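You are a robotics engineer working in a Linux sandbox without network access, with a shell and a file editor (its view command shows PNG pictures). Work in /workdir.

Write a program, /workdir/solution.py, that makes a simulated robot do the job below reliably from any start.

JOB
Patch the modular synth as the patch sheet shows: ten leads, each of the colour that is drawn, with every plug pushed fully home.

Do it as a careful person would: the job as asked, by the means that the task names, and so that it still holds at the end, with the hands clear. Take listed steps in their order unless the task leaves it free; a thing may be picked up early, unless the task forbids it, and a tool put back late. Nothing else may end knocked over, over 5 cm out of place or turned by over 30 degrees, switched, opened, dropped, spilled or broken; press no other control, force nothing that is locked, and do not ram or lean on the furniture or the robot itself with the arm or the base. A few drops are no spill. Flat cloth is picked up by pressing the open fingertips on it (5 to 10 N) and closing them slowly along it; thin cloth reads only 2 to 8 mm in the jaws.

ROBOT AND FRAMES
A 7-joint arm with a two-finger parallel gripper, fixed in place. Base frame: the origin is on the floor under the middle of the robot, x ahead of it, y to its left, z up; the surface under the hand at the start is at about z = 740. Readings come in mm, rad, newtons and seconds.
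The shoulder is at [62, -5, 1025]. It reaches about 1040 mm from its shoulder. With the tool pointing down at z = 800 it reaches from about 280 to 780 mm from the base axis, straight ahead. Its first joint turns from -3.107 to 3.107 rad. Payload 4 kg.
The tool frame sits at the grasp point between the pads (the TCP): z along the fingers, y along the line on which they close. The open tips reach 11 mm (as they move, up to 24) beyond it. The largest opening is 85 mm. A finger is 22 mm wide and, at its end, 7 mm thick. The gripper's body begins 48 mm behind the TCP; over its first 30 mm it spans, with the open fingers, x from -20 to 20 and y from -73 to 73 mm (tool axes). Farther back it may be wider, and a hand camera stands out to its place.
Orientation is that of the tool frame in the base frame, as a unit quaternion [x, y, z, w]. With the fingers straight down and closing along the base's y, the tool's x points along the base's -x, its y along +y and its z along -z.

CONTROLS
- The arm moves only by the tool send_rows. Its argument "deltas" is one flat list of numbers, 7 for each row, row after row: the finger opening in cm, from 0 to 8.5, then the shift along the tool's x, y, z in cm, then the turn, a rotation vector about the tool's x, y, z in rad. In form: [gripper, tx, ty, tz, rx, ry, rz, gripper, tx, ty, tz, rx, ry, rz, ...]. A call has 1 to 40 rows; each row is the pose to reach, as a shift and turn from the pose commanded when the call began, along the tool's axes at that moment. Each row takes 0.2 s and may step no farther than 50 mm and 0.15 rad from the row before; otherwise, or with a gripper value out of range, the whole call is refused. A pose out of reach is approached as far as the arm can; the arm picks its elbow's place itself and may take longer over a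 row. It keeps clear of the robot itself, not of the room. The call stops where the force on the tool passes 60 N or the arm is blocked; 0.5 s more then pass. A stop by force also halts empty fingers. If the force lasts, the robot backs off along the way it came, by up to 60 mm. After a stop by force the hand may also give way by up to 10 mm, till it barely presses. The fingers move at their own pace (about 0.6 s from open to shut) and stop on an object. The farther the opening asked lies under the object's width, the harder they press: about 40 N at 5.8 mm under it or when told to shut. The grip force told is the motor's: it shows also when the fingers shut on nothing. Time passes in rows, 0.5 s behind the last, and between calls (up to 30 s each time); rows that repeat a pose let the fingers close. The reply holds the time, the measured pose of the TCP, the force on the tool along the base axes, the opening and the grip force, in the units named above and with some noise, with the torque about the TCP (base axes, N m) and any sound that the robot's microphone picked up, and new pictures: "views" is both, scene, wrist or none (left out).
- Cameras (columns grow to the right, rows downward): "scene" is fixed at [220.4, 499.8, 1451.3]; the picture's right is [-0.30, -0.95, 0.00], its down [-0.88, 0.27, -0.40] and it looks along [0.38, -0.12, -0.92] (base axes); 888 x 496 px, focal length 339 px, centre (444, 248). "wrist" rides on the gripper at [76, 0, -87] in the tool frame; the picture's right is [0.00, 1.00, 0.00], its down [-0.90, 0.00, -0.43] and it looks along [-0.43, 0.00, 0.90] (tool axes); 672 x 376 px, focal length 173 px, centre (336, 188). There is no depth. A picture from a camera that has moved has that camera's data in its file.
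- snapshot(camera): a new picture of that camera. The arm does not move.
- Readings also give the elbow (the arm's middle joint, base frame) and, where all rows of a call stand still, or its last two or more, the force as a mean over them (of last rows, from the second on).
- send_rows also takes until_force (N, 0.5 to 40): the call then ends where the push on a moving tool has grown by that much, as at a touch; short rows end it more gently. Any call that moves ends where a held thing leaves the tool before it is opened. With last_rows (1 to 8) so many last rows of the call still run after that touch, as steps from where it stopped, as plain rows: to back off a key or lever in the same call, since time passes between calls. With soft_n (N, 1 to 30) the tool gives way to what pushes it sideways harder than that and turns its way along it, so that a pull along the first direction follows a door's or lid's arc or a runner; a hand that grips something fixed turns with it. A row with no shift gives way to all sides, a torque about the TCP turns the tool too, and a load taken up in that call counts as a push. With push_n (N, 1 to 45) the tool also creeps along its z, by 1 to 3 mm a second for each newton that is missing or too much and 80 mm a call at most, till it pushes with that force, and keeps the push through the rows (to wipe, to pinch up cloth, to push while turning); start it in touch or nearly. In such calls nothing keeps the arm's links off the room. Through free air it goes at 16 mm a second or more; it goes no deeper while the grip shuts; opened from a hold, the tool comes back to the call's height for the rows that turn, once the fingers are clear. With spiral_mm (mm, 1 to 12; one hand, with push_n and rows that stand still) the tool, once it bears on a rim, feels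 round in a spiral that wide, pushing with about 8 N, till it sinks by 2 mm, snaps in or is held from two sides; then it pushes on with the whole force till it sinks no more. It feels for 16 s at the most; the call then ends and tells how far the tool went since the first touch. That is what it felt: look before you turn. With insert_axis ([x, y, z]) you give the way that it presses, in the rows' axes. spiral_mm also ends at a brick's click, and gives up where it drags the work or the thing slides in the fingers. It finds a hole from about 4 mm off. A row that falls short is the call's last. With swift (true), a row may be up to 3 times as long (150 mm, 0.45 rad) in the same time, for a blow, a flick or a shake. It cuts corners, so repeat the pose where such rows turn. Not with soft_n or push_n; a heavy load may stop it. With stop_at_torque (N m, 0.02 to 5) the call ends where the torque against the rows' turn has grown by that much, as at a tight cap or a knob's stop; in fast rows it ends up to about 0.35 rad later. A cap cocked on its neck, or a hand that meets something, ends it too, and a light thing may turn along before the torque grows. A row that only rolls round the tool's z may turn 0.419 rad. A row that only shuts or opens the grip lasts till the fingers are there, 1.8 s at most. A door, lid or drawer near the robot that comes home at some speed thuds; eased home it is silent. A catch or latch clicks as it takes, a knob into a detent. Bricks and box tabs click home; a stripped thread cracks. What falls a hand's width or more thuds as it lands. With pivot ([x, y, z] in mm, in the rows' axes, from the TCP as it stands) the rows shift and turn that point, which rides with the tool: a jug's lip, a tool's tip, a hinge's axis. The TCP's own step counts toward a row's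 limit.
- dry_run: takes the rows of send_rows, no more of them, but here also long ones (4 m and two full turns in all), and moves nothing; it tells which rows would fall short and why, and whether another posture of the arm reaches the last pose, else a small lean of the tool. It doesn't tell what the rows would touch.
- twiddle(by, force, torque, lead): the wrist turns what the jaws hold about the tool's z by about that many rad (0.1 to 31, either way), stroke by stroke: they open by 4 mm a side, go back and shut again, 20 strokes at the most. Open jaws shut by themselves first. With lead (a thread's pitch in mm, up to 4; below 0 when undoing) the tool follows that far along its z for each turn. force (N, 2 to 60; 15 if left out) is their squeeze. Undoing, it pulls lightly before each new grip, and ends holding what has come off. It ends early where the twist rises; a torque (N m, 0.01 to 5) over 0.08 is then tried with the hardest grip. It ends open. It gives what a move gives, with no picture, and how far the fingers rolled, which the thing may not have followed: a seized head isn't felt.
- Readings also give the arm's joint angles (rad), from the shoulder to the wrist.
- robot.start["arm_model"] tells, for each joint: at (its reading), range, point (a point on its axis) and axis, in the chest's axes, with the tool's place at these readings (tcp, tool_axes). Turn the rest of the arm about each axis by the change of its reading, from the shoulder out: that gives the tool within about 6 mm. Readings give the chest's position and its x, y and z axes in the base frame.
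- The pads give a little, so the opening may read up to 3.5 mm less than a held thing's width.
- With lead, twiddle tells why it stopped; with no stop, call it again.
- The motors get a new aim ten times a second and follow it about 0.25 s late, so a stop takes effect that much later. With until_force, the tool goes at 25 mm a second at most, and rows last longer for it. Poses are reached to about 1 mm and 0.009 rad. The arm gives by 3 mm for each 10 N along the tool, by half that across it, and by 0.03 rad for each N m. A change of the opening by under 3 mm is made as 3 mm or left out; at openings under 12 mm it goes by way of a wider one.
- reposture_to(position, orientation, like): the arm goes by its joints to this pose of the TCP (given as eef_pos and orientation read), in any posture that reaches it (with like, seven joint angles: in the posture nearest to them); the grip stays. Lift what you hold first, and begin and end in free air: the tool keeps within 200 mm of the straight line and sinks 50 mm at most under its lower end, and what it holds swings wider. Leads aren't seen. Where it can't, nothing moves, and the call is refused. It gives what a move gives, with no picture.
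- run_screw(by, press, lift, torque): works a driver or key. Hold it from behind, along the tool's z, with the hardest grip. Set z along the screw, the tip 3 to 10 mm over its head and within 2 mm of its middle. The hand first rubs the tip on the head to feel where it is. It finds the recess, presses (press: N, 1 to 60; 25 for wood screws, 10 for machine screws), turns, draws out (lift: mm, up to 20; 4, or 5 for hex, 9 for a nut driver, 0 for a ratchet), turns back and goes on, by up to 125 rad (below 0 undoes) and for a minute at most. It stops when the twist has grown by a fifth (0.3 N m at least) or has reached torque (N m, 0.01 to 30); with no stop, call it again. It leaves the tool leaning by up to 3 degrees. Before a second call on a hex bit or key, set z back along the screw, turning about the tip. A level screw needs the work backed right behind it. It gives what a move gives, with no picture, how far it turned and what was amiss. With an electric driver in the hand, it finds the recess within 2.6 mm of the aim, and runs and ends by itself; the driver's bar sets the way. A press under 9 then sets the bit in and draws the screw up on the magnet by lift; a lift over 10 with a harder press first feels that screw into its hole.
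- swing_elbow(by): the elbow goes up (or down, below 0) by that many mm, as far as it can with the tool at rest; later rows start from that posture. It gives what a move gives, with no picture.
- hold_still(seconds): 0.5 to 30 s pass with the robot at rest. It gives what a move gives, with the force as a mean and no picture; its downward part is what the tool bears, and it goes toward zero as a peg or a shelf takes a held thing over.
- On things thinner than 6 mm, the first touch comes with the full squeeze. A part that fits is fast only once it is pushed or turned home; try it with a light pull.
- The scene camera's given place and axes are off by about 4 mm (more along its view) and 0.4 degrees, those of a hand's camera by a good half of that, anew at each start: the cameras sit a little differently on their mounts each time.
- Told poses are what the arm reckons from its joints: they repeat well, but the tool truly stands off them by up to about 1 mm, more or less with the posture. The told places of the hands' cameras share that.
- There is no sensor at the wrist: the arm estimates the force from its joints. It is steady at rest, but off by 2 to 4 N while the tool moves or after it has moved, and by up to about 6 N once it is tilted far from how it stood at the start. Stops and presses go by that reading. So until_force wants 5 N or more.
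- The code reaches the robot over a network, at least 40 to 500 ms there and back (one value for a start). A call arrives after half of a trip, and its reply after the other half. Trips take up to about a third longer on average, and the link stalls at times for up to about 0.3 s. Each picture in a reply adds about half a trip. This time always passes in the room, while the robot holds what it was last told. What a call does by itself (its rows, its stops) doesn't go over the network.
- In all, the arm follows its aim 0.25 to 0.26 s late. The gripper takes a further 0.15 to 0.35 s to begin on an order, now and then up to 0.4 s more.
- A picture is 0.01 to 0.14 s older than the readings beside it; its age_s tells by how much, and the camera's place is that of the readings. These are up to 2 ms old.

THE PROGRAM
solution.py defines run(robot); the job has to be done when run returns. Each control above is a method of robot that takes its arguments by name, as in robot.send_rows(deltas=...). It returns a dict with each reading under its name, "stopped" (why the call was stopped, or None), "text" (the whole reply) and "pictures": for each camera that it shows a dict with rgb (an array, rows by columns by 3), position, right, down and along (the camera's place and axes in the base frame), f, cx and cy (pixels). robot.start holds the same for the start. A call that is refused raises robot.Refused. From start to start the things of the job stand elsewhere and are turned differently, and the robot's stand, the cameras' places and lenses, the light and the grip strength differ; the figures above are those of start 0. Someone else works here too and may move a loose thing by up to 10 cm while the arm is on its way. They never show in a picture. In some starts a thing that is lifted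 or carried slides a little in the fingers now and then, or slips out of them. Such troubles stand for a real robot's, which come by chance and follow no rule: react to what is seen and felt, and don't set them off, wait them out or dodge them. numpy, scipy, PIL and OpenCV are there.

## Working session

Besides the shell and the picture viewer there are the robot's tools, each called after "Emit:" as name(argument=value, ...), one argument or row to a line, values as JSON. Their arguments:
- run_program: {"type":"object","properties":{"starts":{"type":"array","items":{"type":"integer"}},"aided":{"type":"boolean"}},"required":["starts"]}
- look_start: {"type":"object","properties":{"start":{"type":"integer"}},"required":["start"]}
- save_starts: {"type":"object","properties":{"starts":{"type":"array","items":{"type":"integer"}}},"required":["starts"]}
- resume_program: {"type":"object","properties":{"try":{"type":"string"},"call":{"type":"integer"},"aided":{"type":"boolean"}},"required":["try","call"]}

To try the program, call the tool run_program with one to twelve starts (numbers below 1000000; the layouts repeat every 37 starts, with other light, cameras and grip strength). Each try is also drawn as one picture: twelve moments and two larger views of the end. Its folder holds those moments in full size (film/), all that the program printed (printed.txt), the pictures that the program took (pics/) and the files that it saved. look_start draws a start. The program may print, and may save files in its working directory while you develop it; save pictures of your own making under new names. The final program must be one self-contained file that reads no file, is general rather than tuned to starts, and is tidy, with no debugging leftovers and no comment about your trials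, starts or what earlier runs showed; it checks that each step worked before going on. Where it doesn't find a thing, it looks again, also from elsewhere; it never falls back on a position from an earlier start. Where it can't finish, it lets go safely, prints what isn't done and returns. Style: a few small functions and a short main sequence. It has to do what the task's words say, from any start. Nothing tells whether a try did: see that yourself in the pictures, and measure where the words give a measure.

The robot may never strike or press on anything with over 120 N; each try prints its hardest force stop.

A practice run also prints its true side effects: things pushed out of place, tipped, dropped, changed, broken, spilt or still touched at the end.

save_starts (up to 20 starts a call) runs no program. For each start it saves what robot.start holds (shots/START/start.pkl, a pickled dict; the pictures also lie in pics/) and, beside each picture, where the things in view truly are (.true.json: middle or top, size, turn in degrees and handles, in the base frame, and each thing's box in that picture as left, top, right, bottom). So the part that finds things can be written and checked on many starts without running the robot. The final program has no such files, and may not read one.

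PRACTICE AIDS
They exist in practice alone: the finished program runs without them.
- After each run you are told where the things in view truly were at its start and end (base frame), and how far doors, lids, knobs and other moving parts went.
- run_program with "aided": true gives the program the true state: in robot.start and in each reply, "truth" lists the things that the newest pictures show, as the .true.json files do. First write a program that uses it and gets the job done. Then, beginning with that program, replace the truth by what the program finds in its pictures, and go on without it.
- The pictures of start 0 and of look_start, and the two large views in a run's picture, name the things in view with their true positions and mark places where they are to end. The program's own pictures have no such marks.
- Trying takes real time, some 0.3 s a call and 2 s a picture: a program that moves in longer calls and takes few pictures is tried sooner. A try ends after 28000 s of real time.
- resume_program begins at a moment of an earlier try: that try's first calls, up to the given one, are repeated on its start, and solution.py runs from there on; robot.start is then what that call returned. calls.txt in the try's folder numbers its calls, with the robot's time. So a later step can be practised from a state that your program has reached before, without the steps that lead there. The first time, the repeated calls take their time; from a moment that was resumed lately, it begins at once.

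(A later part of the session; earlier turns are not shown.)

Emit:
run_program(
  starts=[0,1,3,4,8,10,12,23],
)

```text
start 0: the program ran to its end; ended at 1903 s after 1177 calls; force stops 0; side effects: none; picture: runs/019_start0/film.png
truly, at the start (base frame, mm): yellow patch lead middle [345.0, 366.0, 743.0]; yellow patch plug middle [397.0, 445.0, 745.0], turned 136.0 degrees; yellow patch plug middle [421.0, 421.0, 745.0], turned 136.0 degrees; blue patch lead middle [519.0, 236.0, 743.0]; blue patch plug middle [579.0, 309.0, 745.0], turned 130.0 degrees; blue patch plug middle [600.0, 283.0, 745.0], turned 130.0 degrees; yellow patch lead middle [144.0, 522.0, 743.0]; yellow patch plug middle [217.0, 581.0, 745.0], turned 118.0 degrees; yellow patch plug middle [233.0, 551.0, 745.0], turned 118.0 degrees; red patch lead middle [468.0, 787.0, 743.0]; red patch plug middle [377.0, 775.0, 745.0], turned 108.0 degrees; red patch plug middle [384.0, 742.0, 745.0], turned 109.0 degrees; green patch lead middle [421.0, 221.0, 743.0]; green patch plug middle [465.0, 304.0, 745.0], turned 142.0 degrees; green patch plug middle [491.0, 283.0, 745.0], turned 142.0 degrees; green patch lead middle [315.0, 443.0, 743.0]
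truly, at the end (base frame, mm): yellow patch lead middle [352.0, 564.0, 847.0]; yellow patch plug middle [426.0, 568.0, 798.0], turned 127.0 degrees; yellow patch plug middle [407.0, 632.0, 827.0], turned 111.0 degrees; blue patch lead middle [400.0, 505.0, 851.0]; blue patch plug middle [448.0, 589.0, 827.0], turned 137.0 degrees; blue patch plug middle [468.0, 525.0, 798.0], turned 131.0 degrees; yellow patch lead middle [429.0, 486.0, 838.0]; yellow patch plug middle [509.0, 481.0, 798.0], turned 115.0 degrees; yellow patch plug middle [469.0, 567.0, 827.0], turned 112.0 degrees; red patch lead middle [552.0, 364.0, 852.0]; red patch plug middle [591.0, 394.0, 798.0], turned -43.0 degrees; red patch plug middle [572.0, 458.0, 827.0], turned 7.0 degrees; green patch lead middle [492.0, 423.0, 847.0]; green patch plug middle [571.0, 416.0, 798.0], turned 141.0 degrees; green patch plug middle [531.0, 501.0, 827.0], turned 104.0 degrees; green patch lead middle [526.0, 388.0, 838.0]

start 1: the program ran to its end; ended at 2315 s after 1454 calls; force stops 0; side effects: none; picture: runs/019_start1/film.png
truly, at the start (base frame, mm): yellow patch lead middle [308.0, 83.0, 744.0]; yellow patch plug middle [394.0, 117.0, 746.0], turned 101.0 degrees; yellow patch plug middle [404.0, 89.0, 745.0], turned 100.0 degrees; blue patch lead middle [356.0, -104.0, 743.0]; blue patch plug middle [447.0, -81.0, 745.0], turned 94.0 degrees; blue patch plug middle [449.0, -114.0, 745.0], turned 94.0 degrees; yellow patch lead middle [453.0, 379.0, 743.0]; yellow patch plug middle [541.0, 414.0, 745.0], turned 101.0 degrees; yellow patch plug middle [548.0, 381.0, 745.0], turned 102.0 degrees; red patch lead middle [711.0, 381.0, 743.0]; red patch plug middle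 [617.0, 380.0, 745.0], turned 101.0 degrees; red patch plug middle [623.0, 347.0, 745.0], turned 101.0 degrees; green patch lead middle [346.0, -20.0, 743.0]; green patch plug middle [440.0, -12.0, 745.0], turned 84.0 degrees; green patch plug middle [437.0, -46.0, 745.0], turned 84.0 degrees; green patch lead middle [369.0, 113.0, 743.0]
truly, at the end (base frame, mm): yellow patch lead middle [508.0, 232.0, 851.0]; yellow patch plug middle [596.0, 238.0, 827.0], turned 72.0 degrees; blue patch lead middle [503.0, 174.0, 842.0]; blue patch plug middle [555.0, 122.0, 798.0], turned 62.0 degrees; blue patch plug middle [590.0, 179.0, 827.0], turned 47.0 degrees; yellow patch lead middle [494.0, 125.0, 839.0]; yellow patch plug middle [587.0, 149.0, 827.0], turned -86.0 degrees; yellow patch plug middle [548.0, 62.0, 798.0], turned 82.0 degrees; red patch lead middle [483.0, -7.0, 848.0]; red patch plug middle [573.0, 0.0, 827.0], turned -36.0 degrees; red patch plug middle [538.0, -57.0, 798.0], turned -96.0 degrees; green patch lead middle [501.0, 47.0, 829.0]; green patch plug middle [540.0, -27.0, 798.0], turned 83.0 degrees; green patch lead middle [505.0, 5.0, 822.0]; green patch plug middle [535.0, -87.0, 798.0], turned 83.0 degrees; green patch plug middle [576.0, 29.0, 827.0], turned -1.0 degrees

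start 3: the program ran to its end; ended at 1914 s after 1142 calls; force stops 0; side effects: none; picture: runs/019_start3/film.png
truly, at the start (base frame, mm): yellow patch lead middle [254.0, 293.0, 743.0]; yellow patch plug middle [317.0, 363.0, 745.0], turned 127.0 degrees; yellow patch plug middle [338.0, 336.0, 745.0], turned 127.0 degrees; blue patch lead middle [437.0, 141.0, 743.0]; blue patch plug middle [481.0, 223.0, 745.0], turned 142.0 degrees; blue patch plug middle [508.0, 202.0, 745.0], turned 142.0 degrees; yellow patch lead middle [76.0, 475.0, 743.0]; yellow patch plug middle [161.0, 516.0, 745.0], turned 105.0 degrees; yellow patch plug middle [170.0, 483.0, 745.0], turned 105.0 degrees; red patch lead middle [328.0, 687.0, 743.0]; red patch plug middle [266.0, 617.0, 745.0], turned 149.0 degrees; red patch plug middle [295.0, 599.0, 745.0], turned 149.0 degrees; green patch lead middle [364.0, 198.0, 744.0]; green patch plug middle [425.0, 265.0, 745.0], turned 125.0 degrees; green patch plug middle [450.0, 244.0, 745.0], turned 128.0 degrees; green patch lead middle [224.0, 335.0, 743.0]
truly, at the end (base frame, mm): yellow patch lead middle [296.0, 459.0, 851.0]; yellow patch plug middle [369.0, 464.0, 798.0], turned 130.0 degrees; yellow patch plug middle [351.0, 528.0, 827.0], turned 114.0 degrees; blue patch lead middle [332.0, 408.0, 842.0]; blue patch plug middle [391.0, 483.0, 827.0], turned 100.0 degrees; blue patch plug middle [409.0, 419.0, 798.0], turned 131.0 degrees; yellow patch lead middle [456.0, 413.0, 849.0]; yellow patch plug middle [411.0, 461.0, 827.0], turned -27.0 degrees; yellow patch plug middle [448.0, 374.0, 798.0], turned -47.0 degrees; red patch lead middle [454.0, 298.0, 835.0]; red patch plug middle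 [529.0, 285.0, 798.0], turned -50.0 degrees; red patch plug middle [511.0, 350.0, 827.0], turned 79.0 degrees; green patch lead middle [433.0, 334.0, 824.0]; green patch plug middle [471.0, 394.0, 827.0], turned -105.0 degrees; green patch plug middle [509.0, 308.0, 798.0], turned 132.0 degrees; green patch lead middle [462.0, 282.0, 837.0]

start 4: the program ran to its end; ended at 2330 s after 1199 calls; force stops 0; side effects: patch blue is still touched; picture: runs/019_start4/film.png
truly, at the start (base frame, mm): yellow patch lead middle [318.0, 271.0, 743.0]; yellow patch plug middle [375.0, 346.0, 745.0], turned 133.0 degrees; yellow patch plug middle [398.0, 321.0, 745.0], turned 133.0 degrees; blue patch lead middle [455.0, 105.0, 743.0]; blue patch plug middle [513.0, 179.0, 745.0], turned 132.0 degrees; blue patch plug middle [535.0, 153.0, 745.0], turned 132.0 degrees; yellow patch lead middle [207.0, 389.0, 743.0]; yellow patch plug middle [216.0, 484.0, 745.0], turned 166.0 degrees; yellow patch plug middle [247.0, 473.0, 745.0], turned 164.0 degrees; red patch lead middle [417.0, 673.0, 743.0]; red patch plug middle [328.0, 643.0, 745.0], turned 119.0 degrees; red patch plug middle [344.0, 614.0, 745.0], turned 119.0 degrees; green patch lead middle [426.0, 165.0, 743.0]; green patch plug middle [478.0, 243.0, 745.0], turned 136.0 degrees; green patch plug middle [502.0, 220.0, 745.0], turned 136.0 degrees; green patch lead middle [278.0, 324.0, 743.0]
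truly, at the end (base frame, mm): yellow patch lead middle [325.0, 235.0, 849.0]; yellow patch plug middle [390.0, 268.0, 798.0], turned 145.0 degrees; yellow patch plug middle [348.0, 320.0, 827.0], turned 138.0 degrees; blue patch lead middle [552.0, 138.0, 837.0]; blue patch plug middle [474.0, 226.0, 796.0], turned 159.0 degrees; blue patch plug middle [594.0, 205.0, 827.0], turned 141.0 degrees; yellow patch lead middle [439.0, 262.0, 873.0]; yellow patch plug middle [430.0, 282.0, 828.0], turned -70.0 degrees; yellow patch plug middle [499.0, 217.0, 798.0], turned 154.0 degrees; red patch lead middle [560.0, 157.0, 887.0]; red patch plug middle [566.0, 219.0, 827.0], turned 161.0 degrees; red patch plug middle [608.0, 167.0, 798.0], turned 147.0 degrees; green patch lead middle [543.0, 122.0, 831.0]; green patch plug middle [581.0, 180.0, 798.0], turned 161.0 degrees; green patch plug middle [492.0, 196.0, 792.0], turned -177.0 degrees; green patch lead middle [557.0, 132.0, 819.0]
Not done (the move fell short (None)); jacks (row, column) still empty: [(1, 7)]

start 8: the program ran to its end; ended at 1562 s after 808 calls; force stops 0; side effects: none; picture: runs/019_start8/film.png
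truly, at the start (base frame, mm): yellow patch lead middle [363.0, 53.0, 743.0]; yellow patch plug middle [456.0, 72.0, 745.0], turned 91.0 degrees; yellow patch plug middle [457.0, 38.0, 745.0], turned 91.0 degrees; blue patch lead middle [292.0, -143.0, 743.0]; blue patch plug middle [384.0, -126.0, 745.0], turned 92.0 degrees; blue patch plug middle [385.0, -160.0, 745.0], turned 89.0 degrees; yellow patch lead middle [357.0, 306.0, 743.0]; yellow patch plug middle [448.0, 332.0, 745.0], turned 95.0 degrees; yellow patch plug middle [451.0, 298.0, 745.0], turned 95.0 degrees; red patch lead middle [626.0, 305.0, 743.0]; red patch plug middle [534.0, 324.0, 745.0], turned 89.0 degrees; red patch plug middle [533.0, 290.0, 745.0], turned 89.0 degrees; green patch lead middle [364.0, -99.0, 743.0]; green patch plug middle [453.0, -68.0, 745.0], turned 98.0 degrees; green patch plug middle [458.0, -102.0, 745.0], turned 99.0 degrees; green patch lead middle [354.0, 112.0, 743.0]
truly, at the end (base frame, mm): yellow patch lead middle [456.0, 88.0, 743.0]; yellow patch plug middle [466.0, -3.0, 746.0], turned 1.0 degrees; yellow patch plug middle [482.0, 1.0, 746.0], turned 26.0 degrees; blue patch lead middle [487.0, 123.0, 833.0]; blue patch plug middle [563.0, 118.0, 827.0], turned 143.0 degrees; blue patch plug middle [530.0, 60.0, 798.0], turned 83.0 degrees; yellow patch lead middle [482.0, 174.0, 835.0]; yellow patch plug middle [534.0, 120.0, 798.0], turned 69.0 degrees; red patch lead middle [458.0, -457.0, 745.0]; red patch plug middle [581.0, -505.0, 747.0], turned -96.0 degrees; red patch plug middle [433.0, -324.0, 746.0], turned 4.0 degrees; green patch lead middle [435.0, -456.0, 744.0]; green patch plug middle [584.0, -460.0, 746.0], turned 90.0 degrees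; green patch plug middle [298.0, -516.0, 745.0], turned -66.0 degrees; green patch lead middle [451.0, -487.0, 743.0]; green patch plug middle [579.0, -550.0, 746.0], turned 64.0 degrees
Not done (too many tries at one jack); jacks (row, column) still empty: [(0, 6), (1, 3), (0, 7), (1, 5), (0, 8), (1, 4), (0, 9), (1, 6), (1, 9), (0, 10), (1, 8), (0, 11), (1, 7)]

start 10: the program ran to its end; ended at 2129 s after 1214 calls; force stops 0; side effects: synth case was pushed out of place; picture: runs/019_start10/film.png
truly, at the start (base frame, mm): yellow patch lead middle [196.0, 357.0, 743.0]; yellow patch plug middle [257.0, 429.0, 745.0], turned 129.0 degrees; yellow patch plug middle [279.0, 402.0, 745.0], turned 129.0 degrees; blue patch lead middle [305.0, 216.0, 745.0]; blue patch plug middle [386.0, 265.0, 746.0], turned 110.0 degrees; blue patch plug middle [400.0, 224.0, 745.0], turned 107.0 degrees; yellow patch lead middle [99.0, 510.0, 744.0]; yellow patch plug middle [126.0, 601.0, 745.0], turned 174.0 degrees; red patch lead middle [247.0, 718.0, 743.0]; red patch plug middle [162.0, 680.0, 745.0], turned 124.0 degrees; red patch plug middle [181.0, 652.0, 745.0], turned 124.0 degrees; green patch lead middle [289.0, 233.0, 746.0]; green patch plug middle [334.0, 314.0, 746.0], turned 140.0 degrees; green patch plug middle [361.0, 295.0, 746.0], turned 142.0 degrees; green patch lead middle [176.0, 426.0, 743.0]; green patch plug middle [220.0, 509.0, 745.0], turned 141.0 degrees
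truly, at the end (base frame, mm): yellow patch lead middle [141.0, 791.0, 867.0]; blue patch lead middle [122.0, 751.0, 853.0]; yellow patch lead middle [105.0, 697.0, 843.0]; red patch lead middle [55.0, 567.0, 842.0]; red patch plug middle [104.0, 523.0, 798.0], turned -111.0 degrees; red patch plug middle [152.0, 570.0, 827.0], turned -72.0 degrees; green patch lead middle [82.0, 625.0, 842.0]; green patch plug middle [114.0, 552.0, 798.0], turned 70.0 degrees; green patch lead middle [123.0, 572.0, 880.0]; green patch plug middle [94.0, 495.0, 798.0], turned 75.0 degrees; red patch lead middle [100.0, 665.0, 842.0]; white patch lead middle [101.0, 673.0, 823.0]; white patch lead middle [130.0, 769.0, 860.0]; blue patch lead middle [80.0, 637.0, 845.0]

start 12: the program ran to its end; ended at 2246 s after 1205 calls; force stops 0; side effects: none; picture: runs/019_start12/film.png
truly, at the start (base frame, mm): yellow patch lead middle [410.0, 17.0, 743.0]; yellow patch plug middle [503.0, 30.0, 745.0], turned 87.0 degrees; yellow patch plug middle [501.0, -4.0, 745.0], turned 87.0 degrees; blue patch lead middle [305.0, -236.0, 743.0]; blue patch plug middle [380.0, -180.0, 745.0], turned 116.0 degrees; blue patch plug middle [395.0, -210.0, 745.0], turned 116.0 degrees; yellow patch lead middle [386.0, 223.0, 743.0]; yellow patch plug middle [460.0, 281.0, 745.0], turned 117.0 degrees; yellow patch plug middle [476.0, 251.0, 745.0], turned 117.0 degrees; red patch lead middle [755.0, 228.0, 743.0]; red patch plug middle [667.0, 260.0, 745.0], turned 81.0 degrees; red patch plug middle [661.0, 226.0, 745.0], turned 81.0 degrees; green patch lead middle [367.0, -140.0, 743.0]; green patch plug middle [456.0, -112.0, 745.0], turned 97.0 degrees; green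 patch plug middle [461.0, -145.0, 745.0], turned 97.0 degrees; green patch lead middle [332.0, 32.0, 744.0]
truly, at the end (base frame, mm): yellow patch lead middle [501.0, 133.0, 844.0]; yellow patch plug middle [560.0, 88.0, 798.0], turned 88.0 degrees; yellow patch plug middle [588.0, 148.0, 827.0], turned 69.0 degrees; blue patch lead middle [503.0, 73.0, 845.0]; blue patch plug middle [561.0, 28.0, 798.0], turned 90.0 degrees; blue patch plug middle [589.0, 88.0, 827.0], turned 58.0 degrees; yellow patch lead middle [507.0, 26.0, 830.0]; yellow patch plug middle [562.0, -32.0, 798.0], turned 83.0 degrees; yellow patch plug middle [590.0, 58.0, 827.0], turned 66.0 degrees; green patch lead middle [516.0, -55.0, 826.0]; green patch plug middle [592.0, -32.0, 827.0], turned 148.0 degrees; green patch plug middle [564.0, -122.0, 798.0], turned 89.0 degrees; green patch lead middle [472.0, -517.0, 743.0]; red patch lead middle [512.0, -20.0, 832.0]; red patch plug middle [563.0, -92.0, 798.0], turned 91.0 degrees; red patch plug middle [591.0, 28.0, 827.0], turned 54.0 degrees
Not done (too many tries at one jack); jacks (row, column) still empty: [(1, 9), (0, 10), (1, 8), (0, 11), (1, 7)]

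start 23: the program ran to its end; ended at 2242 s after 1147 calls; force stops 0; side effects: none; picture: runs/019_start23/film.png
truly, at the start (base frame, mm): yellow patch lead middle [325.0, 335.0, 743.0]; yellow patch plug middle [374.0, 416.0, 745.0], turned 139.0 degrees; yellow patch plug middle [399.0, 393.0, 745.0], turned 139.0 degrees; blue patch lead middle [456.0, 204.0, 743.0]; blue patch plug middle [524.0, 268.0, 745.0], turned 123.0 degrees; blue patch plug middle [543.0, 240.0, 745.0], turned 123.0 degrees; yellow patch lead middle [127.0, 440.0, 743.0]; yellow patch plug middle [160.0, 528.0, 745.0], turned 148.0 degrees; yellow patch plug middle [180.0, 517.0, 745.0], turned 156.0 degrees; red patch lead middle [440.0, 752.0, 743.0]; red patch plug middle [348.0, 737.0, 745.0], turned 108.0 degrees; red patch plug middle [358.0, 705.0, 745.0], turned 108.0 degrees; green patch lead middle [395.0, 228.0, 743.0]; green patch plug middle [455.0, 301.0, 745.0], turned 130.0 degrees; green patch plug middle [477.0, 275.0, 745.0], turned 130.0 degrees; green patch lead middle [269.0, 376.0, 743.0]
truly, at the end (base frame, mm): yellow patch lead middle [327.0, 498.0, 855.0]; yellow patch plug middle [397.0, 512.0, 798.0], turned 136.0 degrees; yellow patch plug middle [373.0, 574.0, 827.0], turned 120.0 degrees; blue patch lead middle [365.0, 473.0, 839.0]; blue patch plug middle [417.0, 533.0, 827.0], turned -146.0 degrees; blue patch plug middle [441.0, 471.0, 798.0], turned 138.0 degrees; yellow patch lead middle [441.0, 414.0, 844.0]; yellow patch plug middle [486.0, 431.0, 798.0], turned 144.0 degrees; yellow patch plug middle [439.0, 513.0, 827.0], turned 114.0 degrees; red patch lead middle [564.0, 389.0, 860.0]; red patch plug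 middle [551.0, 412.0, 827.0], turned -106.0 degrees; red patch plug middle [575.0, 350.0, 798.0], turned -41.0 degrees; green patch lead middle [473.0, 370.0, 837.0]; green patch plug middle [553.0, 371.0, 798.0], turned 143.0 degrees; green patch plug middle [506.0, 453.0, 827.0], turned 122.0 degrees; green patch lead middle [500.0, 349.0, 838.0]
```

```bash
cd /workdir; sort -k2 -n mon.txt | tail -1; sort -k3 -n mon.txt | tail -1; cat > r.sh <<'E'
python3 /workdir/rep.py $1 -v | tr '\n' ' ' | sed "s/ \?\(0[0-9][0-9]_\)/\n\n\1/g; s/ p([^)]*)/ p/g; s/   */ /g; s/ g0,48,0,[0-4]\([. ]\)/ \1/g; s/ \. p / /g"; echo
E
sh r.sh 019
```

```text
21:11:51 1738 0.63
20:40:20 1478 1.33


019_start0 1903s 2889r 26:gP5 g0,12,0,1 59:rP4 g-170,23,0,0 90:gP3 g0,-24,0,8 121:yP2 g0,12,0,0 151:bP1 g0,12,0,0 183:yL2 g0,0,0,0 RG 212:yL2 .. p 251:yU0 ... p p 297:wL3 g0,12,0,0 RG 329:wL3 370:wU1 g0,42,0,0. p 408:bL4 g0,12,0,1 RG 439:bL4 480:bU2 . !499:the plug slipped! 523:bU2 g-20,48,0,3. p 558:bL5 g10,48,0,5. p p 598:yL6 .. p 632:yU3 669:wL7 g-180,24,0,0 RG 701:wL7 736:wU5 g0,36,5,0.. p 775:rL8 g10,42,0,5. p 809:rU4 g0,36,2,0. p <847:SHIFTED[-0.59 2.5 0. -2.86 0.34 0. ]> 847:gL9 g0,12,0,1 RG 877:gL9 g10,48,0,2.. p 916:gU6 955:bU9 g10,36,1,1. p p 997:rL10 g180,15,0,0 RG 1027:rL10 g-10,48,0,6. p 1062:rU8 1101:gL11 g0,36,0,1.. p 1137:gU7 g0,36,0,0. p !1162:the move fell short (None)! DONE

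019_start1 2315s 3815r 26:gP5 g0,-12,0,2 59:rP4 g-180,13,0,0 89:gP3 g0,-24,0,2 120:yP2 g0,12,0,3 150:bP1 g0,12,0,2 181:yL2 g0,-12,0,0 RG 211:yL2 248:yU0 284:wL3 g0,-12,0,0 RG 313:wL3 351:wU1 386:bL4 g0,-12,0,2 RG 416:bL4 454:bU2 g0,42,0,0. p p 495:bL5 g0,12,0,0 RG 524:bL5 g0,48,0,6. p 562:yL6 604:yU3 g-10,36,3,5.............................. !682:the pin did not find the jack! 706:yU3 g-180,-12,17,23 !717:the move fell short (stopped in row 1:! 735:yU3 g0,48,4,0. p 767:wL7 g-180,1,0,0 RG 796:wL7 g0,48,0,18 !807:something is under the fingers! 822:wL7 g0,48,0,14 !833:something is under the fingers! 848:wL7 884:wU5 g0,36,0,1. p 921:rL8 g-180,12,0,0 RG 955:rL8 991:rU4 1025:gL9 g10,48,0,0... p 1073:gU6 1108:bU9 g10,12,5,0 RG 1142:bU9 g-180,8,10,3 RG 1174:bU9 g-10,36,38,0 !1188:no way to the jack! 1209:bU9 g0,36,6,0. p 1243:rL10 1281:rU8 g-10,48,0,0. p 1319:gL11 1352:gU7 p p p p !1394:the plug did not snap in! 1416:gU7 g10,36,9,3. p p DONE

019_start10 2129s 3244r 24:gP5 g170,24,0,16 61:rP4 g0,0,0,2 94:gP3 g0,-24,0,3 125:yP2 g0,12,0,1 157:bP1 g0,12,0,0 189:yL2 g0,0,0,0 RG 219:yL2 g0,42,0,0. p 262:yU0 297:wL3 g0,-12,0,0 RG 326:wL3 364:wU1 p 405:bL4 g0,-24,0,15 RG 435:bL4 g-10,48,0,8. p 468:bU2 g0,48,0,7. p 504:bL5 543:yL6 580:yU3 g-10,48,0,1. p 618:wL7 g0,-24,0,0 RG 649:wL7 g0,42,0,0. p 685:wU5 721:rL8 g0,36,0,10. p 757:rU4 p 798:gL9 g-10,42,0,2. p 835:gU6 871:bU9 g-170,36,0,0 RG 902:bU9 g-180,36,0,0 RG 932:bU9 g-180,33,1,0 RG 962:bU9 g0,12,2,0 RG 998:bU9 g20,36,22,7. p p 1035:rL10 g0,48,0,6. p 1074:rU8 1110:gL11 g-10,48,0,2. p 1145:gU7 g10,24,2,0 RG 1179:gU7 g0,36,14,1. p <1214:RELOCATE> DONE

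019_start12 2242s 2976r 25:gP5 g0,-24,0,5 58:rP4 g-180,16,0,14 91:gP3 g0,-24,0,7 125:yP2 g0,0,0,0 155:bP1 g0,0,0,0 187:yL2 g0,0,0,0 RG 216:yL2 g0,42,0,30 !229:something is under the fingers! 245:yL2 g0,42,0,31 !258:something is under the fingers! 273:yL2 g0,42,0,31 !285:something is under the fingers! 301:yL2 g0,42,0,29... p 342:yU0 p 383:wL3 g0,0,0,0 RG 414:wL3 449:wU1 482:bL4 g10,48,0,3. p 516:bU2 g0,42,0,0.. p 556:bL5 .... p 600:yL6 634:yU3 g0,42,0,0. p 672:wL7 g-180,12,0,0 RG 702:wL7 740:wU5 g0,36,5,0. p 777:rL8 g0,0,0,1 RG 806:rL8 g0,48,0,5. p 844:rU4 .. p 883:gL9 g0,42,0,2.... p 927:gU6 g0,36,9,0. p 963:bU9 g-170,15,0,0 RG 997:bU9 g-180,40,0,0 RG 1029:bU9 g-180,24,0,0 RG 1057:bU9 g-180,36,1,0 RG 1089:bU9 g-180,24,0,0 RG 1117:bU9 g-180,32,0,0 RG 1147:bU9 g-180,23,0,0 RG 1175:bU9 g-170,24,0,0 RG !1203:final too many tries at one jack!

019_start23 2242s 3136r 24:gP5 g0,-12,0,15 57:rP4 g-150,32,0,20 !66:no way to a lane! 81:gP4 g0,-24,0,15 113:rP3 g180,26,0,0 142:yP2 g0,0,0,0 172:bP1 g-180,28,0,6 206:yL2 g0,0,0,0 RG 235:yL2 270:yU0 g0,48,1,0. p 310:wL3 g0,0,0,0 RG 340:wL3 g10,48,0,0. p 374:wU1 412:bL4 g0,0,0,5 RG 441:bL4 487:bU2 g0,36,3,0. p 523:bL5 g0,12,0,3 RG 556:bL5 g10,48,0,1. p p 597:yL6 g10,48,0,0. p 631:yU3 g10,42,0,0. p p 674:wL7 g-180,12,0,0 RG 704:wL7 741:wU5 g0,36,5,0. p 777:rL8 811:rU4 ... p 853:gL9 g0,48,0,7. p 886:gU6 p 929:bU9 g-180,49,0,0 RG 963:bU9 g20,42,10,2. p p 1004:rL10 1040:rU8 g20,48,0,0. p 1078:gL11 g0,48,0,7. p 1110:gU7 DONE

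019_start3 1914s 2866r 25:gP5 g0,-24,0,15 58:rP4 g-180,13,0,0 89:gP3 g0,0,0,24 120:yP2 g0,0,0,0 150:bP1 g-180,11,0,0 186:yL2 g0,0,0,0 RG 216:yL2 251:yU0 288:wL3 g10,48,0,0. p 323:wU1 g0,36,1,0. p 359:bL4 g0,0,0,5 RG 389:bL4 425:bU2 461:bL5 496:yL6 g0,12,0,0 RG 527:yL6 g0,42,0,1. p 568:yU3 g-10,36,4,0 <584:pop>. p <604:EMPTY[(0, 6), (0, 6), (0, 6), (1, 3), (0, 6), (0, 6), (0, 6)]> 604:yL6 g-20,48,17,2. p 641:wL7 g-180,36,0,0 RG 670:wL7 g0,48,0,10. p 708:wU5 g10,36,4,0. p 745:rL8 g0,-24,0,2 RG 774:rL8 g-0,48,0,12. p 812:rU4 g0,36,10,0. p 847:gL9 g0,12,0,9 RG 876:gL9 g0,48,0,8. p 916:gU6 g0,36,3,0. p 952:bU9 g0,36,0,0. p 990:rL10 g0,48,0,10. p p 1031:rU8 g0,36,2,0. p 1067:gL11 g10,48,0,1. p 1106:gU7 DONE

019_start4 2330s 3435r 24:gP5 g0,0,0,7 57:rP4 g-180,1,0,0 88:gP3 g0,0,0,13 119:yP2 g0,0,0,1 150:bP1 g0,-12,0,0 181:yL2 g0,0,0,0 RG 211:yL2 p 251:yU0 g0,48,1,0. p p 292:wL3 g0,0,0,0 RG 322:wL3 360:wU1 p 401:bL4 g0,48,0,15. p 437:bU2 g0,36,1,0. p 474:bL5 g0,0,0,2 !485:the fingers closed to 0.0 mm, not on o! 499:bL5 g0,0,0,1 RG 529:bL5 563:yL6 603:yU3 g0,36,3,0. p <639:RELOCATE> <639:SHIFTED[-15.61 17.35 -0.46 -28.45 5.26 -0.46]> 639:wL7 g0,-12,0,0 RG 668:wL7 702:wU5 p 743:rL8 g10,48,0,2. p 778:rU4 816:gL9 g0,36,0,1. p 851:gU6 g0,24,0,0 RG 883:gU6 922:bU9 g10,36,2,2. p p 963:rL10 g0,0,0,0 RG 996:rL10 g-20,48,0,3.. p 1033:rU8 g-180,30,0,0 RG 1066:rU8 g-10,48,0,12.. p 1105:gL11 g0,48,0,9. p 1137:gU7 g0,36,4,0. p !1163:the plug did not snap in! 1179:gU7 g-180,18,45,22 <1190:pop> RG !1194:the move fell short (None)! !1198:final the move fell short (None)!

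019_start8 1558s 1768r 27:gP5 g0,-12,0,4 60:rP4 g-10,24,0,0 93:gP3 g0,0,0,16 125:yP2 g0,36,0,0 155:bP1 g0,-24,0,2 188:yL2 g0,0,0,0 RG 218:yL2 g0,48,0,25 !231:something is under the fingers! 247:yL2 g0,48,0,25 !259:something is under the fingers! 274:yL2 g0,36,0,0... p 313:yU0 352:wL3 g0,-12,0,0 RG 382:wL3 g10,48,0,0. p p 419:wU1 456:bL4 g0,-24,0,0 RG 485:bL4 525:bU2 g0,36,8,0. p 562:bL5 g10,48,0,3. p 605:yL6 g0,-12,1,6 !616:the fingers closed to 0.0 mm, not on o! 632:yL6 g-180,27,0,15 !642:something is under the fingers! 657:yL6 g-180,28,0,13 !666:something is under the fingers! 681:yL6 g-180,27,0,13 !690:something is under the fingers! 706:yL6 g180,28,0,12 !715:something is under the fingers! 731:yL6 g10,48,51,32 !743:something is under the fingers! 758:yL6 g-180,12,0,14 !766:something is under the fingers! 782:yL6 g10,48,40,43 !790:something is under the fingers! !806:final too many tries at one jack! 
```

```bash
cd /workdir && ls && wc -l src/*.py && cat src/10_head.py src/20_geo.py src/30_arm.py
```

```text
S.pkl
base.py
build.py
coarse.pkl
cordlib.py
dev_head.py
e1.py
e2.py
e3.py
e4.py
exp.py
fit0.py
fn.sh
ik.pkl
lib.py
m_e1.py
m_survey.py
m_x1.py
m_x2.py
mon.txt
mont.py
pics
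pics.py
r.sh
rep.py
rp.py
runs
shots
show.py
solution.py
src
src_v1
src_v2
st.pkl
start0
sub.py
t1.py
t10.py
t11.py
t12.py
t13.py
t14.py
t15.py
t16.py
t17.py
t18.py
t19.py
t2.py
t20.py
t21.py
t22.py
t23.py
t24.py
t25.py
t26.py
t27.py
t28.py
t29.py
t3.py
t30.py
t31.py
t32.py
t33.py
t34.py
t35.py
t36.py
t4.py
t5.py
t6.py
t7.py
t8.py
t9.py
v
x1.pkl
   49 src/10_head.py
  116 src/20_geo.py
  157 src/30_arm.py
   96 src/40_synth.py
  115 src/50_plugs.py
   50 src/55_cords.py
  266 src/60_plan.py
  176 src/70_moves.py
  159 src/80_job.py
 1184 total
"""Patch the modular synth: ten leads, each plug found by eye, picked up and pushed home.

Lengths are in mm and angles in rad. The work frame has its origin on the table under the middle
of the lower jack row, x towards the back, y to the left and z up. A hand pose is
(x, y, z, yaw, roll, tilt): at yaw 0 the hand camera is on the far side, and tilt swings the
fingertips towards the camera's side.
"""
import contextlib
import itertools

import cv2
import numpy as np
from scipy.optimize import least_squares
from scipy.spatial import KDTree
from scipy.spatial.transform import Rotation

deg = np.radians
UP = np.array([0.0, 0.0, 1.0])

# The synth: its panel slopes by 45 degrees and has two rows of twelve jacks.
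TABLE_Z, JACK_Z, JACK_PITCH, ROW_PITCH = 740.0, 51.5, 30.0, 42.0
ACROSS = np.array([0.0, -1.0, 0.0])
SLOPE = np.array([1.0, 0.0, 1.0]) / np.sqrt(2)
NORMAL = np.array([-1.0, 0.0, 1.0]) / np.sqrt(2)
LOWER, UPPER = 0, 1
JACKS = [(row, column) for row in (LOWER, UPPER) for column in range(12)]
MODULE_TINTS = [(190, 194, 197), (226, 202, 135), (160, 195, 195), (226, 180, 150), (185, 205, 145), (200, 180, 200)]

# A plug, measured from the middle of its body: the pin's tip, the body's front and its profile.
TIP, HALF_BODY, PLUG_RADIUS = 26.5, 12.5, 5.5
LEAD_LENGTH = 306
PROFILE = [(10, 5.5), (5, 5.5), (0, 5.5), (-5, 5.5), (-10, 5.5), (-16, 3.8), (-20, 3.0), (-23, 2.2)]
LEAD_TINTS = {"red": (1.3, 0.58, 0.55), "yellow": (1.35, 1.12, 0.3), "green": (0.5, 1.05, 0.6), "blue": (0.46, 0.68, 1.27), "white": (1.4, 1.4, 1.4)}

# The hand as balls (x, y, z, radius) in the tool frame, its fingertips' corners, and its openings for a plug.
HAND_BALLS = np.array([(x, side * y, z, r) for side in (-1, 1) for x, y, z, r in [
    (-11, 14, 24, -2), (11, 14, 24, -2), (0, 6, 8, 11), (0, 9, -10, 13), (0, 26, -36, 20), (0, 42, -62, 27), (45, 22, -153, 30)]]
    + [(83, 0, -101, 21), (-42, 0, -94, 24)] + [(0, 0, -z, 42 + z / 30) for z in range(100, 311, 42)], float)
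FINGERTIPS = list(itertools.product((-11, 11), (0,), (24,)))
NARROW, OPEN, WIDE = 16.0, 22.0, 28.0
UPPER_ARM, FOREARM, WRIST = 421.0, 314.5, 310.0

# How far the hand leans back over a plug's cord as it takes it, in degrees; the least that clears the panel.
SLANTS, LEAST_SLANT = (48, 42, 36, 24, 12, 0, -12, -24), 34

# Places (x, y) from which the table is surveyed, a height that clears all cords, and lanes (y) for waiting leads.
LOOKOUTS, HIGH = [(-90, 250), (-190, 120), (-120, 0), (-190, -120), (-110, -260), (-70, -420)], 215
URGES = (5, 12, 24, 8, 24, 40, 8, 40)
LANES = (-560, -515, -470, -425, -380)

# ---------------------------------------------------------------- geometry

def unit(v):
    return v / np.linalg.norm(v, axis=-1, keepdims=True)


def wrap(angle):
    return (angle + np.pi) % (2 * np.pi) - np.pi


def rigid(rotation, shift):
    T = np.zeros((*np.shape(shift)[:-1], 4, 4))
    T[..., :3, :3], T[..., :3, 3], T[..., 3, 3] = rotation, shift, 1
    return T


def upright(x, y, z, yaw):
    return rigid(Rotation.from_euler("z", yaw).as_matrix(), (x, y, z))


def apply(T, points):
    return np.asarray(points, float) @ T[:3, :3].T + T[:3, 3]


def matrix(pose):
    return rigid(Rotation.from_euler("ZXY", pose[..., 3:] * (1, 1, -1)).as_matrix() * [1, -1, -1], pose[..., :3])


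def carried(poses, points):
    """Where points of the tool frame are at each of the poses."""
    frames = matrix(np.atleast_2d(poses))
    return frames[:, None, :3, 3] + np.asarray(points, float) @ frames[:, :3, :3].transpose(0, 2, 1)


def pose_deg(x, y, z, yaw=0, tilt=0):
    return np.array([x, y, z, deg(yaw), 0, deg(tilt)])


def pose_of(T, yaw_near=0.0):
    yaw, roll, tilt = Rotation.from_matrix(T[:3, :3] * [1, -1, -1]).as_euler("ZXY")
    return np.r_[T[:3, 3], yaw_near + wrap(yaw - yaw_near), roll, -tilt]


def shifted(pose, by):
    return np.r_[pose[:3] + by, pose[3:]]


def between(poses, step=40.0, turn=0.13):
    """The poses on straight lines through the given ones, without the first."""
    out = []
    for a, b in zip(poses, poses[1:]):
        n = int(np.ceil(max(np.linalg.norm((b - a)[:3]) / step, np.abs(b - a)[3:].sum() / turn / 1.1, 1e-9)))
        out.extend(np.linspace(a, b, n + 1)[1:])
    return out


def obstacles(points):
    return KDTree(np.vstack([np.reshape(points, (-1, 3)), 1e4 * UP]))


def on_panel(across, up, out=0.0):
    across, up, out = (np.asarray(v, float)[..., None] for v in (across, up, out))
    return JACK_Z * UP + across * ACROSS + up * SLOPE + out * NORMAL


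def jack_at(jack, out=0.0):
    return on_panel((jack[1] - 5.5) * JACK_PITCH, jack[0] * ROW_PITCH, out)


def synth_gap(points):
    """How far points are from the synth's case, roughly; negative inside."""
    x, y, z = np.moveaxis(points, -1, 0)
    return np.max([(points - JACK_Z * UP) @ NORMAL, np.abs(y) - 192, -21 - x, x - 115, z - 127], 0)


# ---------------------------------------------------------------- pictures

class View:
    """A picture with its camera's place: told (base frame) and place (work frame, corrected)."""

    def __init__(self, picture):
        self.rgb = np.asarray(picture["rgb"])
        self.f, self.centre = picture["f"], np.array([picture["cx"], picture["cy"]]) - 0.5
        axes = np.column_stack([picture["right"], picture["down"], picture["along"]])
        self.told = self.place = rigid(axes, picture["position"])
        self.grey, self.paints = np.full(3, 120.0), {}

    def settle(self, work, mount):
        self.place = np.linalg.inv(work) @ self.told @ mount
        return self

    def pixels(self, points):
        seen = (points - self.place[:3, 3]) @ self.place[:3, :3]
        return seen[..., :2] / np.maximum(seen[..., 2:], 1e-3) * self.f + self.centre

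    def past_fingers(self, pixels, room=0.0):
        u, v = np.moveaxis(pixels - self.centre, -1, 0)
        u, v = (np.abs(u) - room) / self.f, (v + room) / self.f
        return (v < 0.13) | (u > 0.25 + 1.6 * np.maximum(v - 0.25, 0))

    def shows(self, point, margin=20.0):
        """Whether the hand camera sees all around this point, past the fingers and the synth."""
        eye = self.place[:3, 3]
        if (point - eye) @ self.place[:3, 2] < 40 or synth_gap(np.linspace(eye, point, 30)[:-3]).min() < 0:
            return False
        pixel, room = self.pixels(point), margin * self.f / np.linalg.norm(point - eye)
        return np.all((pixel > room) & (pixel < 2 * self.centre - room)) and self.past_fingers(pixel, room)

    def sample(self, image, points):
        """The image's values where these points are seen; zero outside the picture."""
        flat = np.clip(self.pixels(points), -9, 9999).reshape(-1, 2).astype(np.float32)
        padded = np.pad(flat, ((0, -len(flat) % 512), (0, 0))).reshape(-1, 512, 2)
        values = cv2.remap(image, padded, None, cv2.INTER_LINEAR).reshape(-1, *image.shape[2:])
        return values[:len(flat)].reshape(*points.shape[:-1], *image.shape[2:])

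# ---------------------------------------------------------------- the arm

class Trouble(Exception):
    """A step that did not work out; the caller may try it in another way."""


class Joints:
    """The arm's kinematics, to foresee the postures that straight moves lead to."""

    def __init__(self, start):
        model, chest = start["arm_model"], np.array(start["chest position"])
        self.at, self.limits = np.array(model["at"]), np.array(model["range"]).T
        self.points, self.axes = np.array(model["point"]) + chest, np.array(model["axis"])
        self.tool = rigid(np.array(model["tool_axes"]).T, model["tcp"] + chest)
        self.cross = np.cross(np.eye(3), self.axes[:, None])

    def forward(self, q):
        """For many postures at once: the tool's frame, and the joints' places and axes."""
        d = (q - self.at).T[..., None, None]
        R, t, points, axes = np.tile(np.eye(3), (len(q), 1, 1)), 0, [], []
        for angle, cross, point, axis in zip(d, self.cross, self.points, self.axes):
            points.append(R @ point + t)
            axes.append(R @ axis)
            R = R @ (np.eye(3) + np.sin(angle) * cross + (1 - np.cos(angle)) * (cross @ cross))
            t = points[-1] - R @ point
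        return rigid(R, t) @ self.tool, np.stack(points, 1), np.stack(axes, 1)

    def towards(self, q, goals):
        """The postures after the least joint motion towards the goals, their joints' places and their misses."""
        for _ in range(3):
            T, points, axes = self.forward(q)
            error = np.hstack([(goals - T)[:, :3, 3] / 1000, 0.15 * np.cross(T[:, :3, :3], goals[:, :3, :3], axis=1).sum(2)])
            J = np.dstack([np.cross(axes, T[:, None, :3, 3] - points) / 1000, 0.3 * axes])
            q = np.clip(q + (J @ np.linalg.solve(J.transpose(0, 2, 1) @ J + 3e-4 * np.eye(6), error[..., None]))[..., 0], *self.limits)
        return q, points, 1000 * np.linalg.norm(error, axis=1)


def elbow_aside(shoulder, elbow, wrist):
    """How far the elbow is out of the upright plane through shoulder and wrist."""
    return np.abs((unit(np.cross(wrist - shoulder, UP)) * (elbow - shoulder)).sum(-1))


class Arm:
    """Moves the hand through poses of the work frame, takes pictures and knows what is in its way."""

    def __init__(self, robot):
        self.robot, self.joints = robot, Joints(robot.start)
        self.work, self.mount, self.opening, self.grey = np.eye(4), np.eye(4), 85.0, None
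        self.plugs = self.cords = obstacles([])
        self.sounds, self.shunned, self.held, self.yaw = [], [], None, 0.0
        self.read(robot.start)
        self.aim = self.told

    def read(self, reply):
        self.reply, self.q = reply, np.array(reply["joint angles"])
        self.told = rigid(Rotation.from_quat(reply["orientation"]).as_matrix(), reply["eef_pos"])
        self.width = reply["grip_width"]
        self.sounds.append(str(reply.get("heard")))
        if reply.get("heard"): log("HEARD", reply["heard"])  #DEV

    def heard(self, word):
        return any(word in sound for sound in self.sounds)

    @property
    def hand(self):
        return np.linalg.inv(self.work) @ self.told

    @property
    def shoulder(self):
        return apply(np.linalg.inv(self.work), self.joints.points[1])

    @property
    def lean(self):
        return elbow_aside(self.joints.points[1], np.array(self.reply["elbow"]), apply(self.told, (0, 0, -WRIST)))

    def bearing(self, place):
        return np.arctan2(*(place[:3] - self.shoulder)[1::-1])

    @property
    def pose(self):
        return pose_of(np.linalg.inv(self.work) @ self.aim, self.yaw)

    @property
    def force(self):
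        return self.work[:3, :3].T @ self.reply.get("mean force", self.reply["ft_force"])

    def deltas(self, poses):
        rows, turn = [], np.zeros(3)
        for pose in poses:
            step = np.linalg.inv(self.aim) @ self.work @ matrix(pose)
            short = Rotation.from_matrix(step[:3, :3]).as_rotvec()
            turn = short - 2 * np.pi * unit(short) if short @ turn < -4 else short
            rows += [self.opening / 10, *step[:3, 3] / 10, *turn]
        return [float(value) for value in rows]

    def reaches(self, poses):
        """Whether the arm can follow straight moves through the poses."""
        path = between([self.pose, *poses], 60.0, 0.25) or [self.pose]
        reply = self.robot.dry_run(deltas=self.deltas(path[::-1][::len(path) // 40 + 1][::-1]))
        if "would fall short" in reply: log("dry", reply["would fall short"].split("(", 1)[-1][:70], len(path), self.q)  #DEV
        return "would fall short" not in reply

    def rows(self, poses, look=False, **options):
        """One call through these poses. True if nothing stopped it."""
        self.read(self.robot.send_rows(deltas=self.deltas(poses), views="wrist" if look else "none", **options))
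        goal, stopped = self.work @ matrix(poses[-1]), self.reply["stopped"] or ""
        if "row's line" in stopped:
            line = unit((goal - self.aim)[:3, 3])
            self.aim = rigid(goal[:3, :3], goal[:3, 3] + line * (line @ (self.told - goal)[:3, 3]))
        else:
            self.aim = self.told if stopped or "out of reach" in self.reply["text"] else goal
        self.yaw = poses[-1][3]
        return not stopped and np.linalg.norm((goal - self.told)[:3, 3]) < 14

    def paced(self, poses, step):
        """Rows through the poses that turn no joint fast, since that would swing the elbow out."""
        rows, q = [self.pose], self.q[None]
        for pose in between([self.pose, *poses], step) or [self.pose]:
            before, q = q, self.joints.towards(q, self.work @ matrix(pose[None]))[0]
            rows.extend(np.linspace(rows[-1], pose, int(np.abs(q - before).max() / 0.18) + 2)[1:])
        return rows[1:]

    def go(self, *poses, opening=None, step=40.0, look=False):
        """Moves through the poses in free air; with look, comes to rest and returns the hand camera's view."""
        if opening is not None:
            self.opening, self.held = opening, None
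        path = self.paced(poses, step)
        while path:
            self.raise_elbow(110)
            rows, path = path[:12], path[12:]
            shoot = look and not path
            if not self.rows(rows + rows[-1:] * 2 * shoot, shoot):
                log(self.reply["text"].split("elbow")[1][:200].replace("\n", " "))  #DEV
                raise Trouble(f"the move fell short ({self.reply['stopped']})")
        return self.view() if look else None

    def view(self):
        view = View(self.reply["pictures"]["wrist"]).settle(self.work, self.mount)
        view.grey = self.grey
        return view

    def raise_elbow(self, allowed):
        if self.lean > allowed:
            log("swing", round(self.lean), self.q)  #DEV
            self.read(self.robot.swing_elbow(by=300))
            self.aim = self.told

    def unwind(self):
        """Sets the elbow up and the wrist the usual way round, where the hand stands in line with the forearm."""
        x, y, _ = self.reply["eef_pos"]
        try:
            self.read(self.robot.reposture_to(position=self.reply["eef_pos"], orientation=self.reply["orientation"],
                                              like=[float(np.arctan2(y, x)), 0.1, 0, 2.1, 0, 0.25, 0]))
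        except self.robot.Refused:
            log("unwind refused")  #DEV
            return
        self.aim = self.told
```

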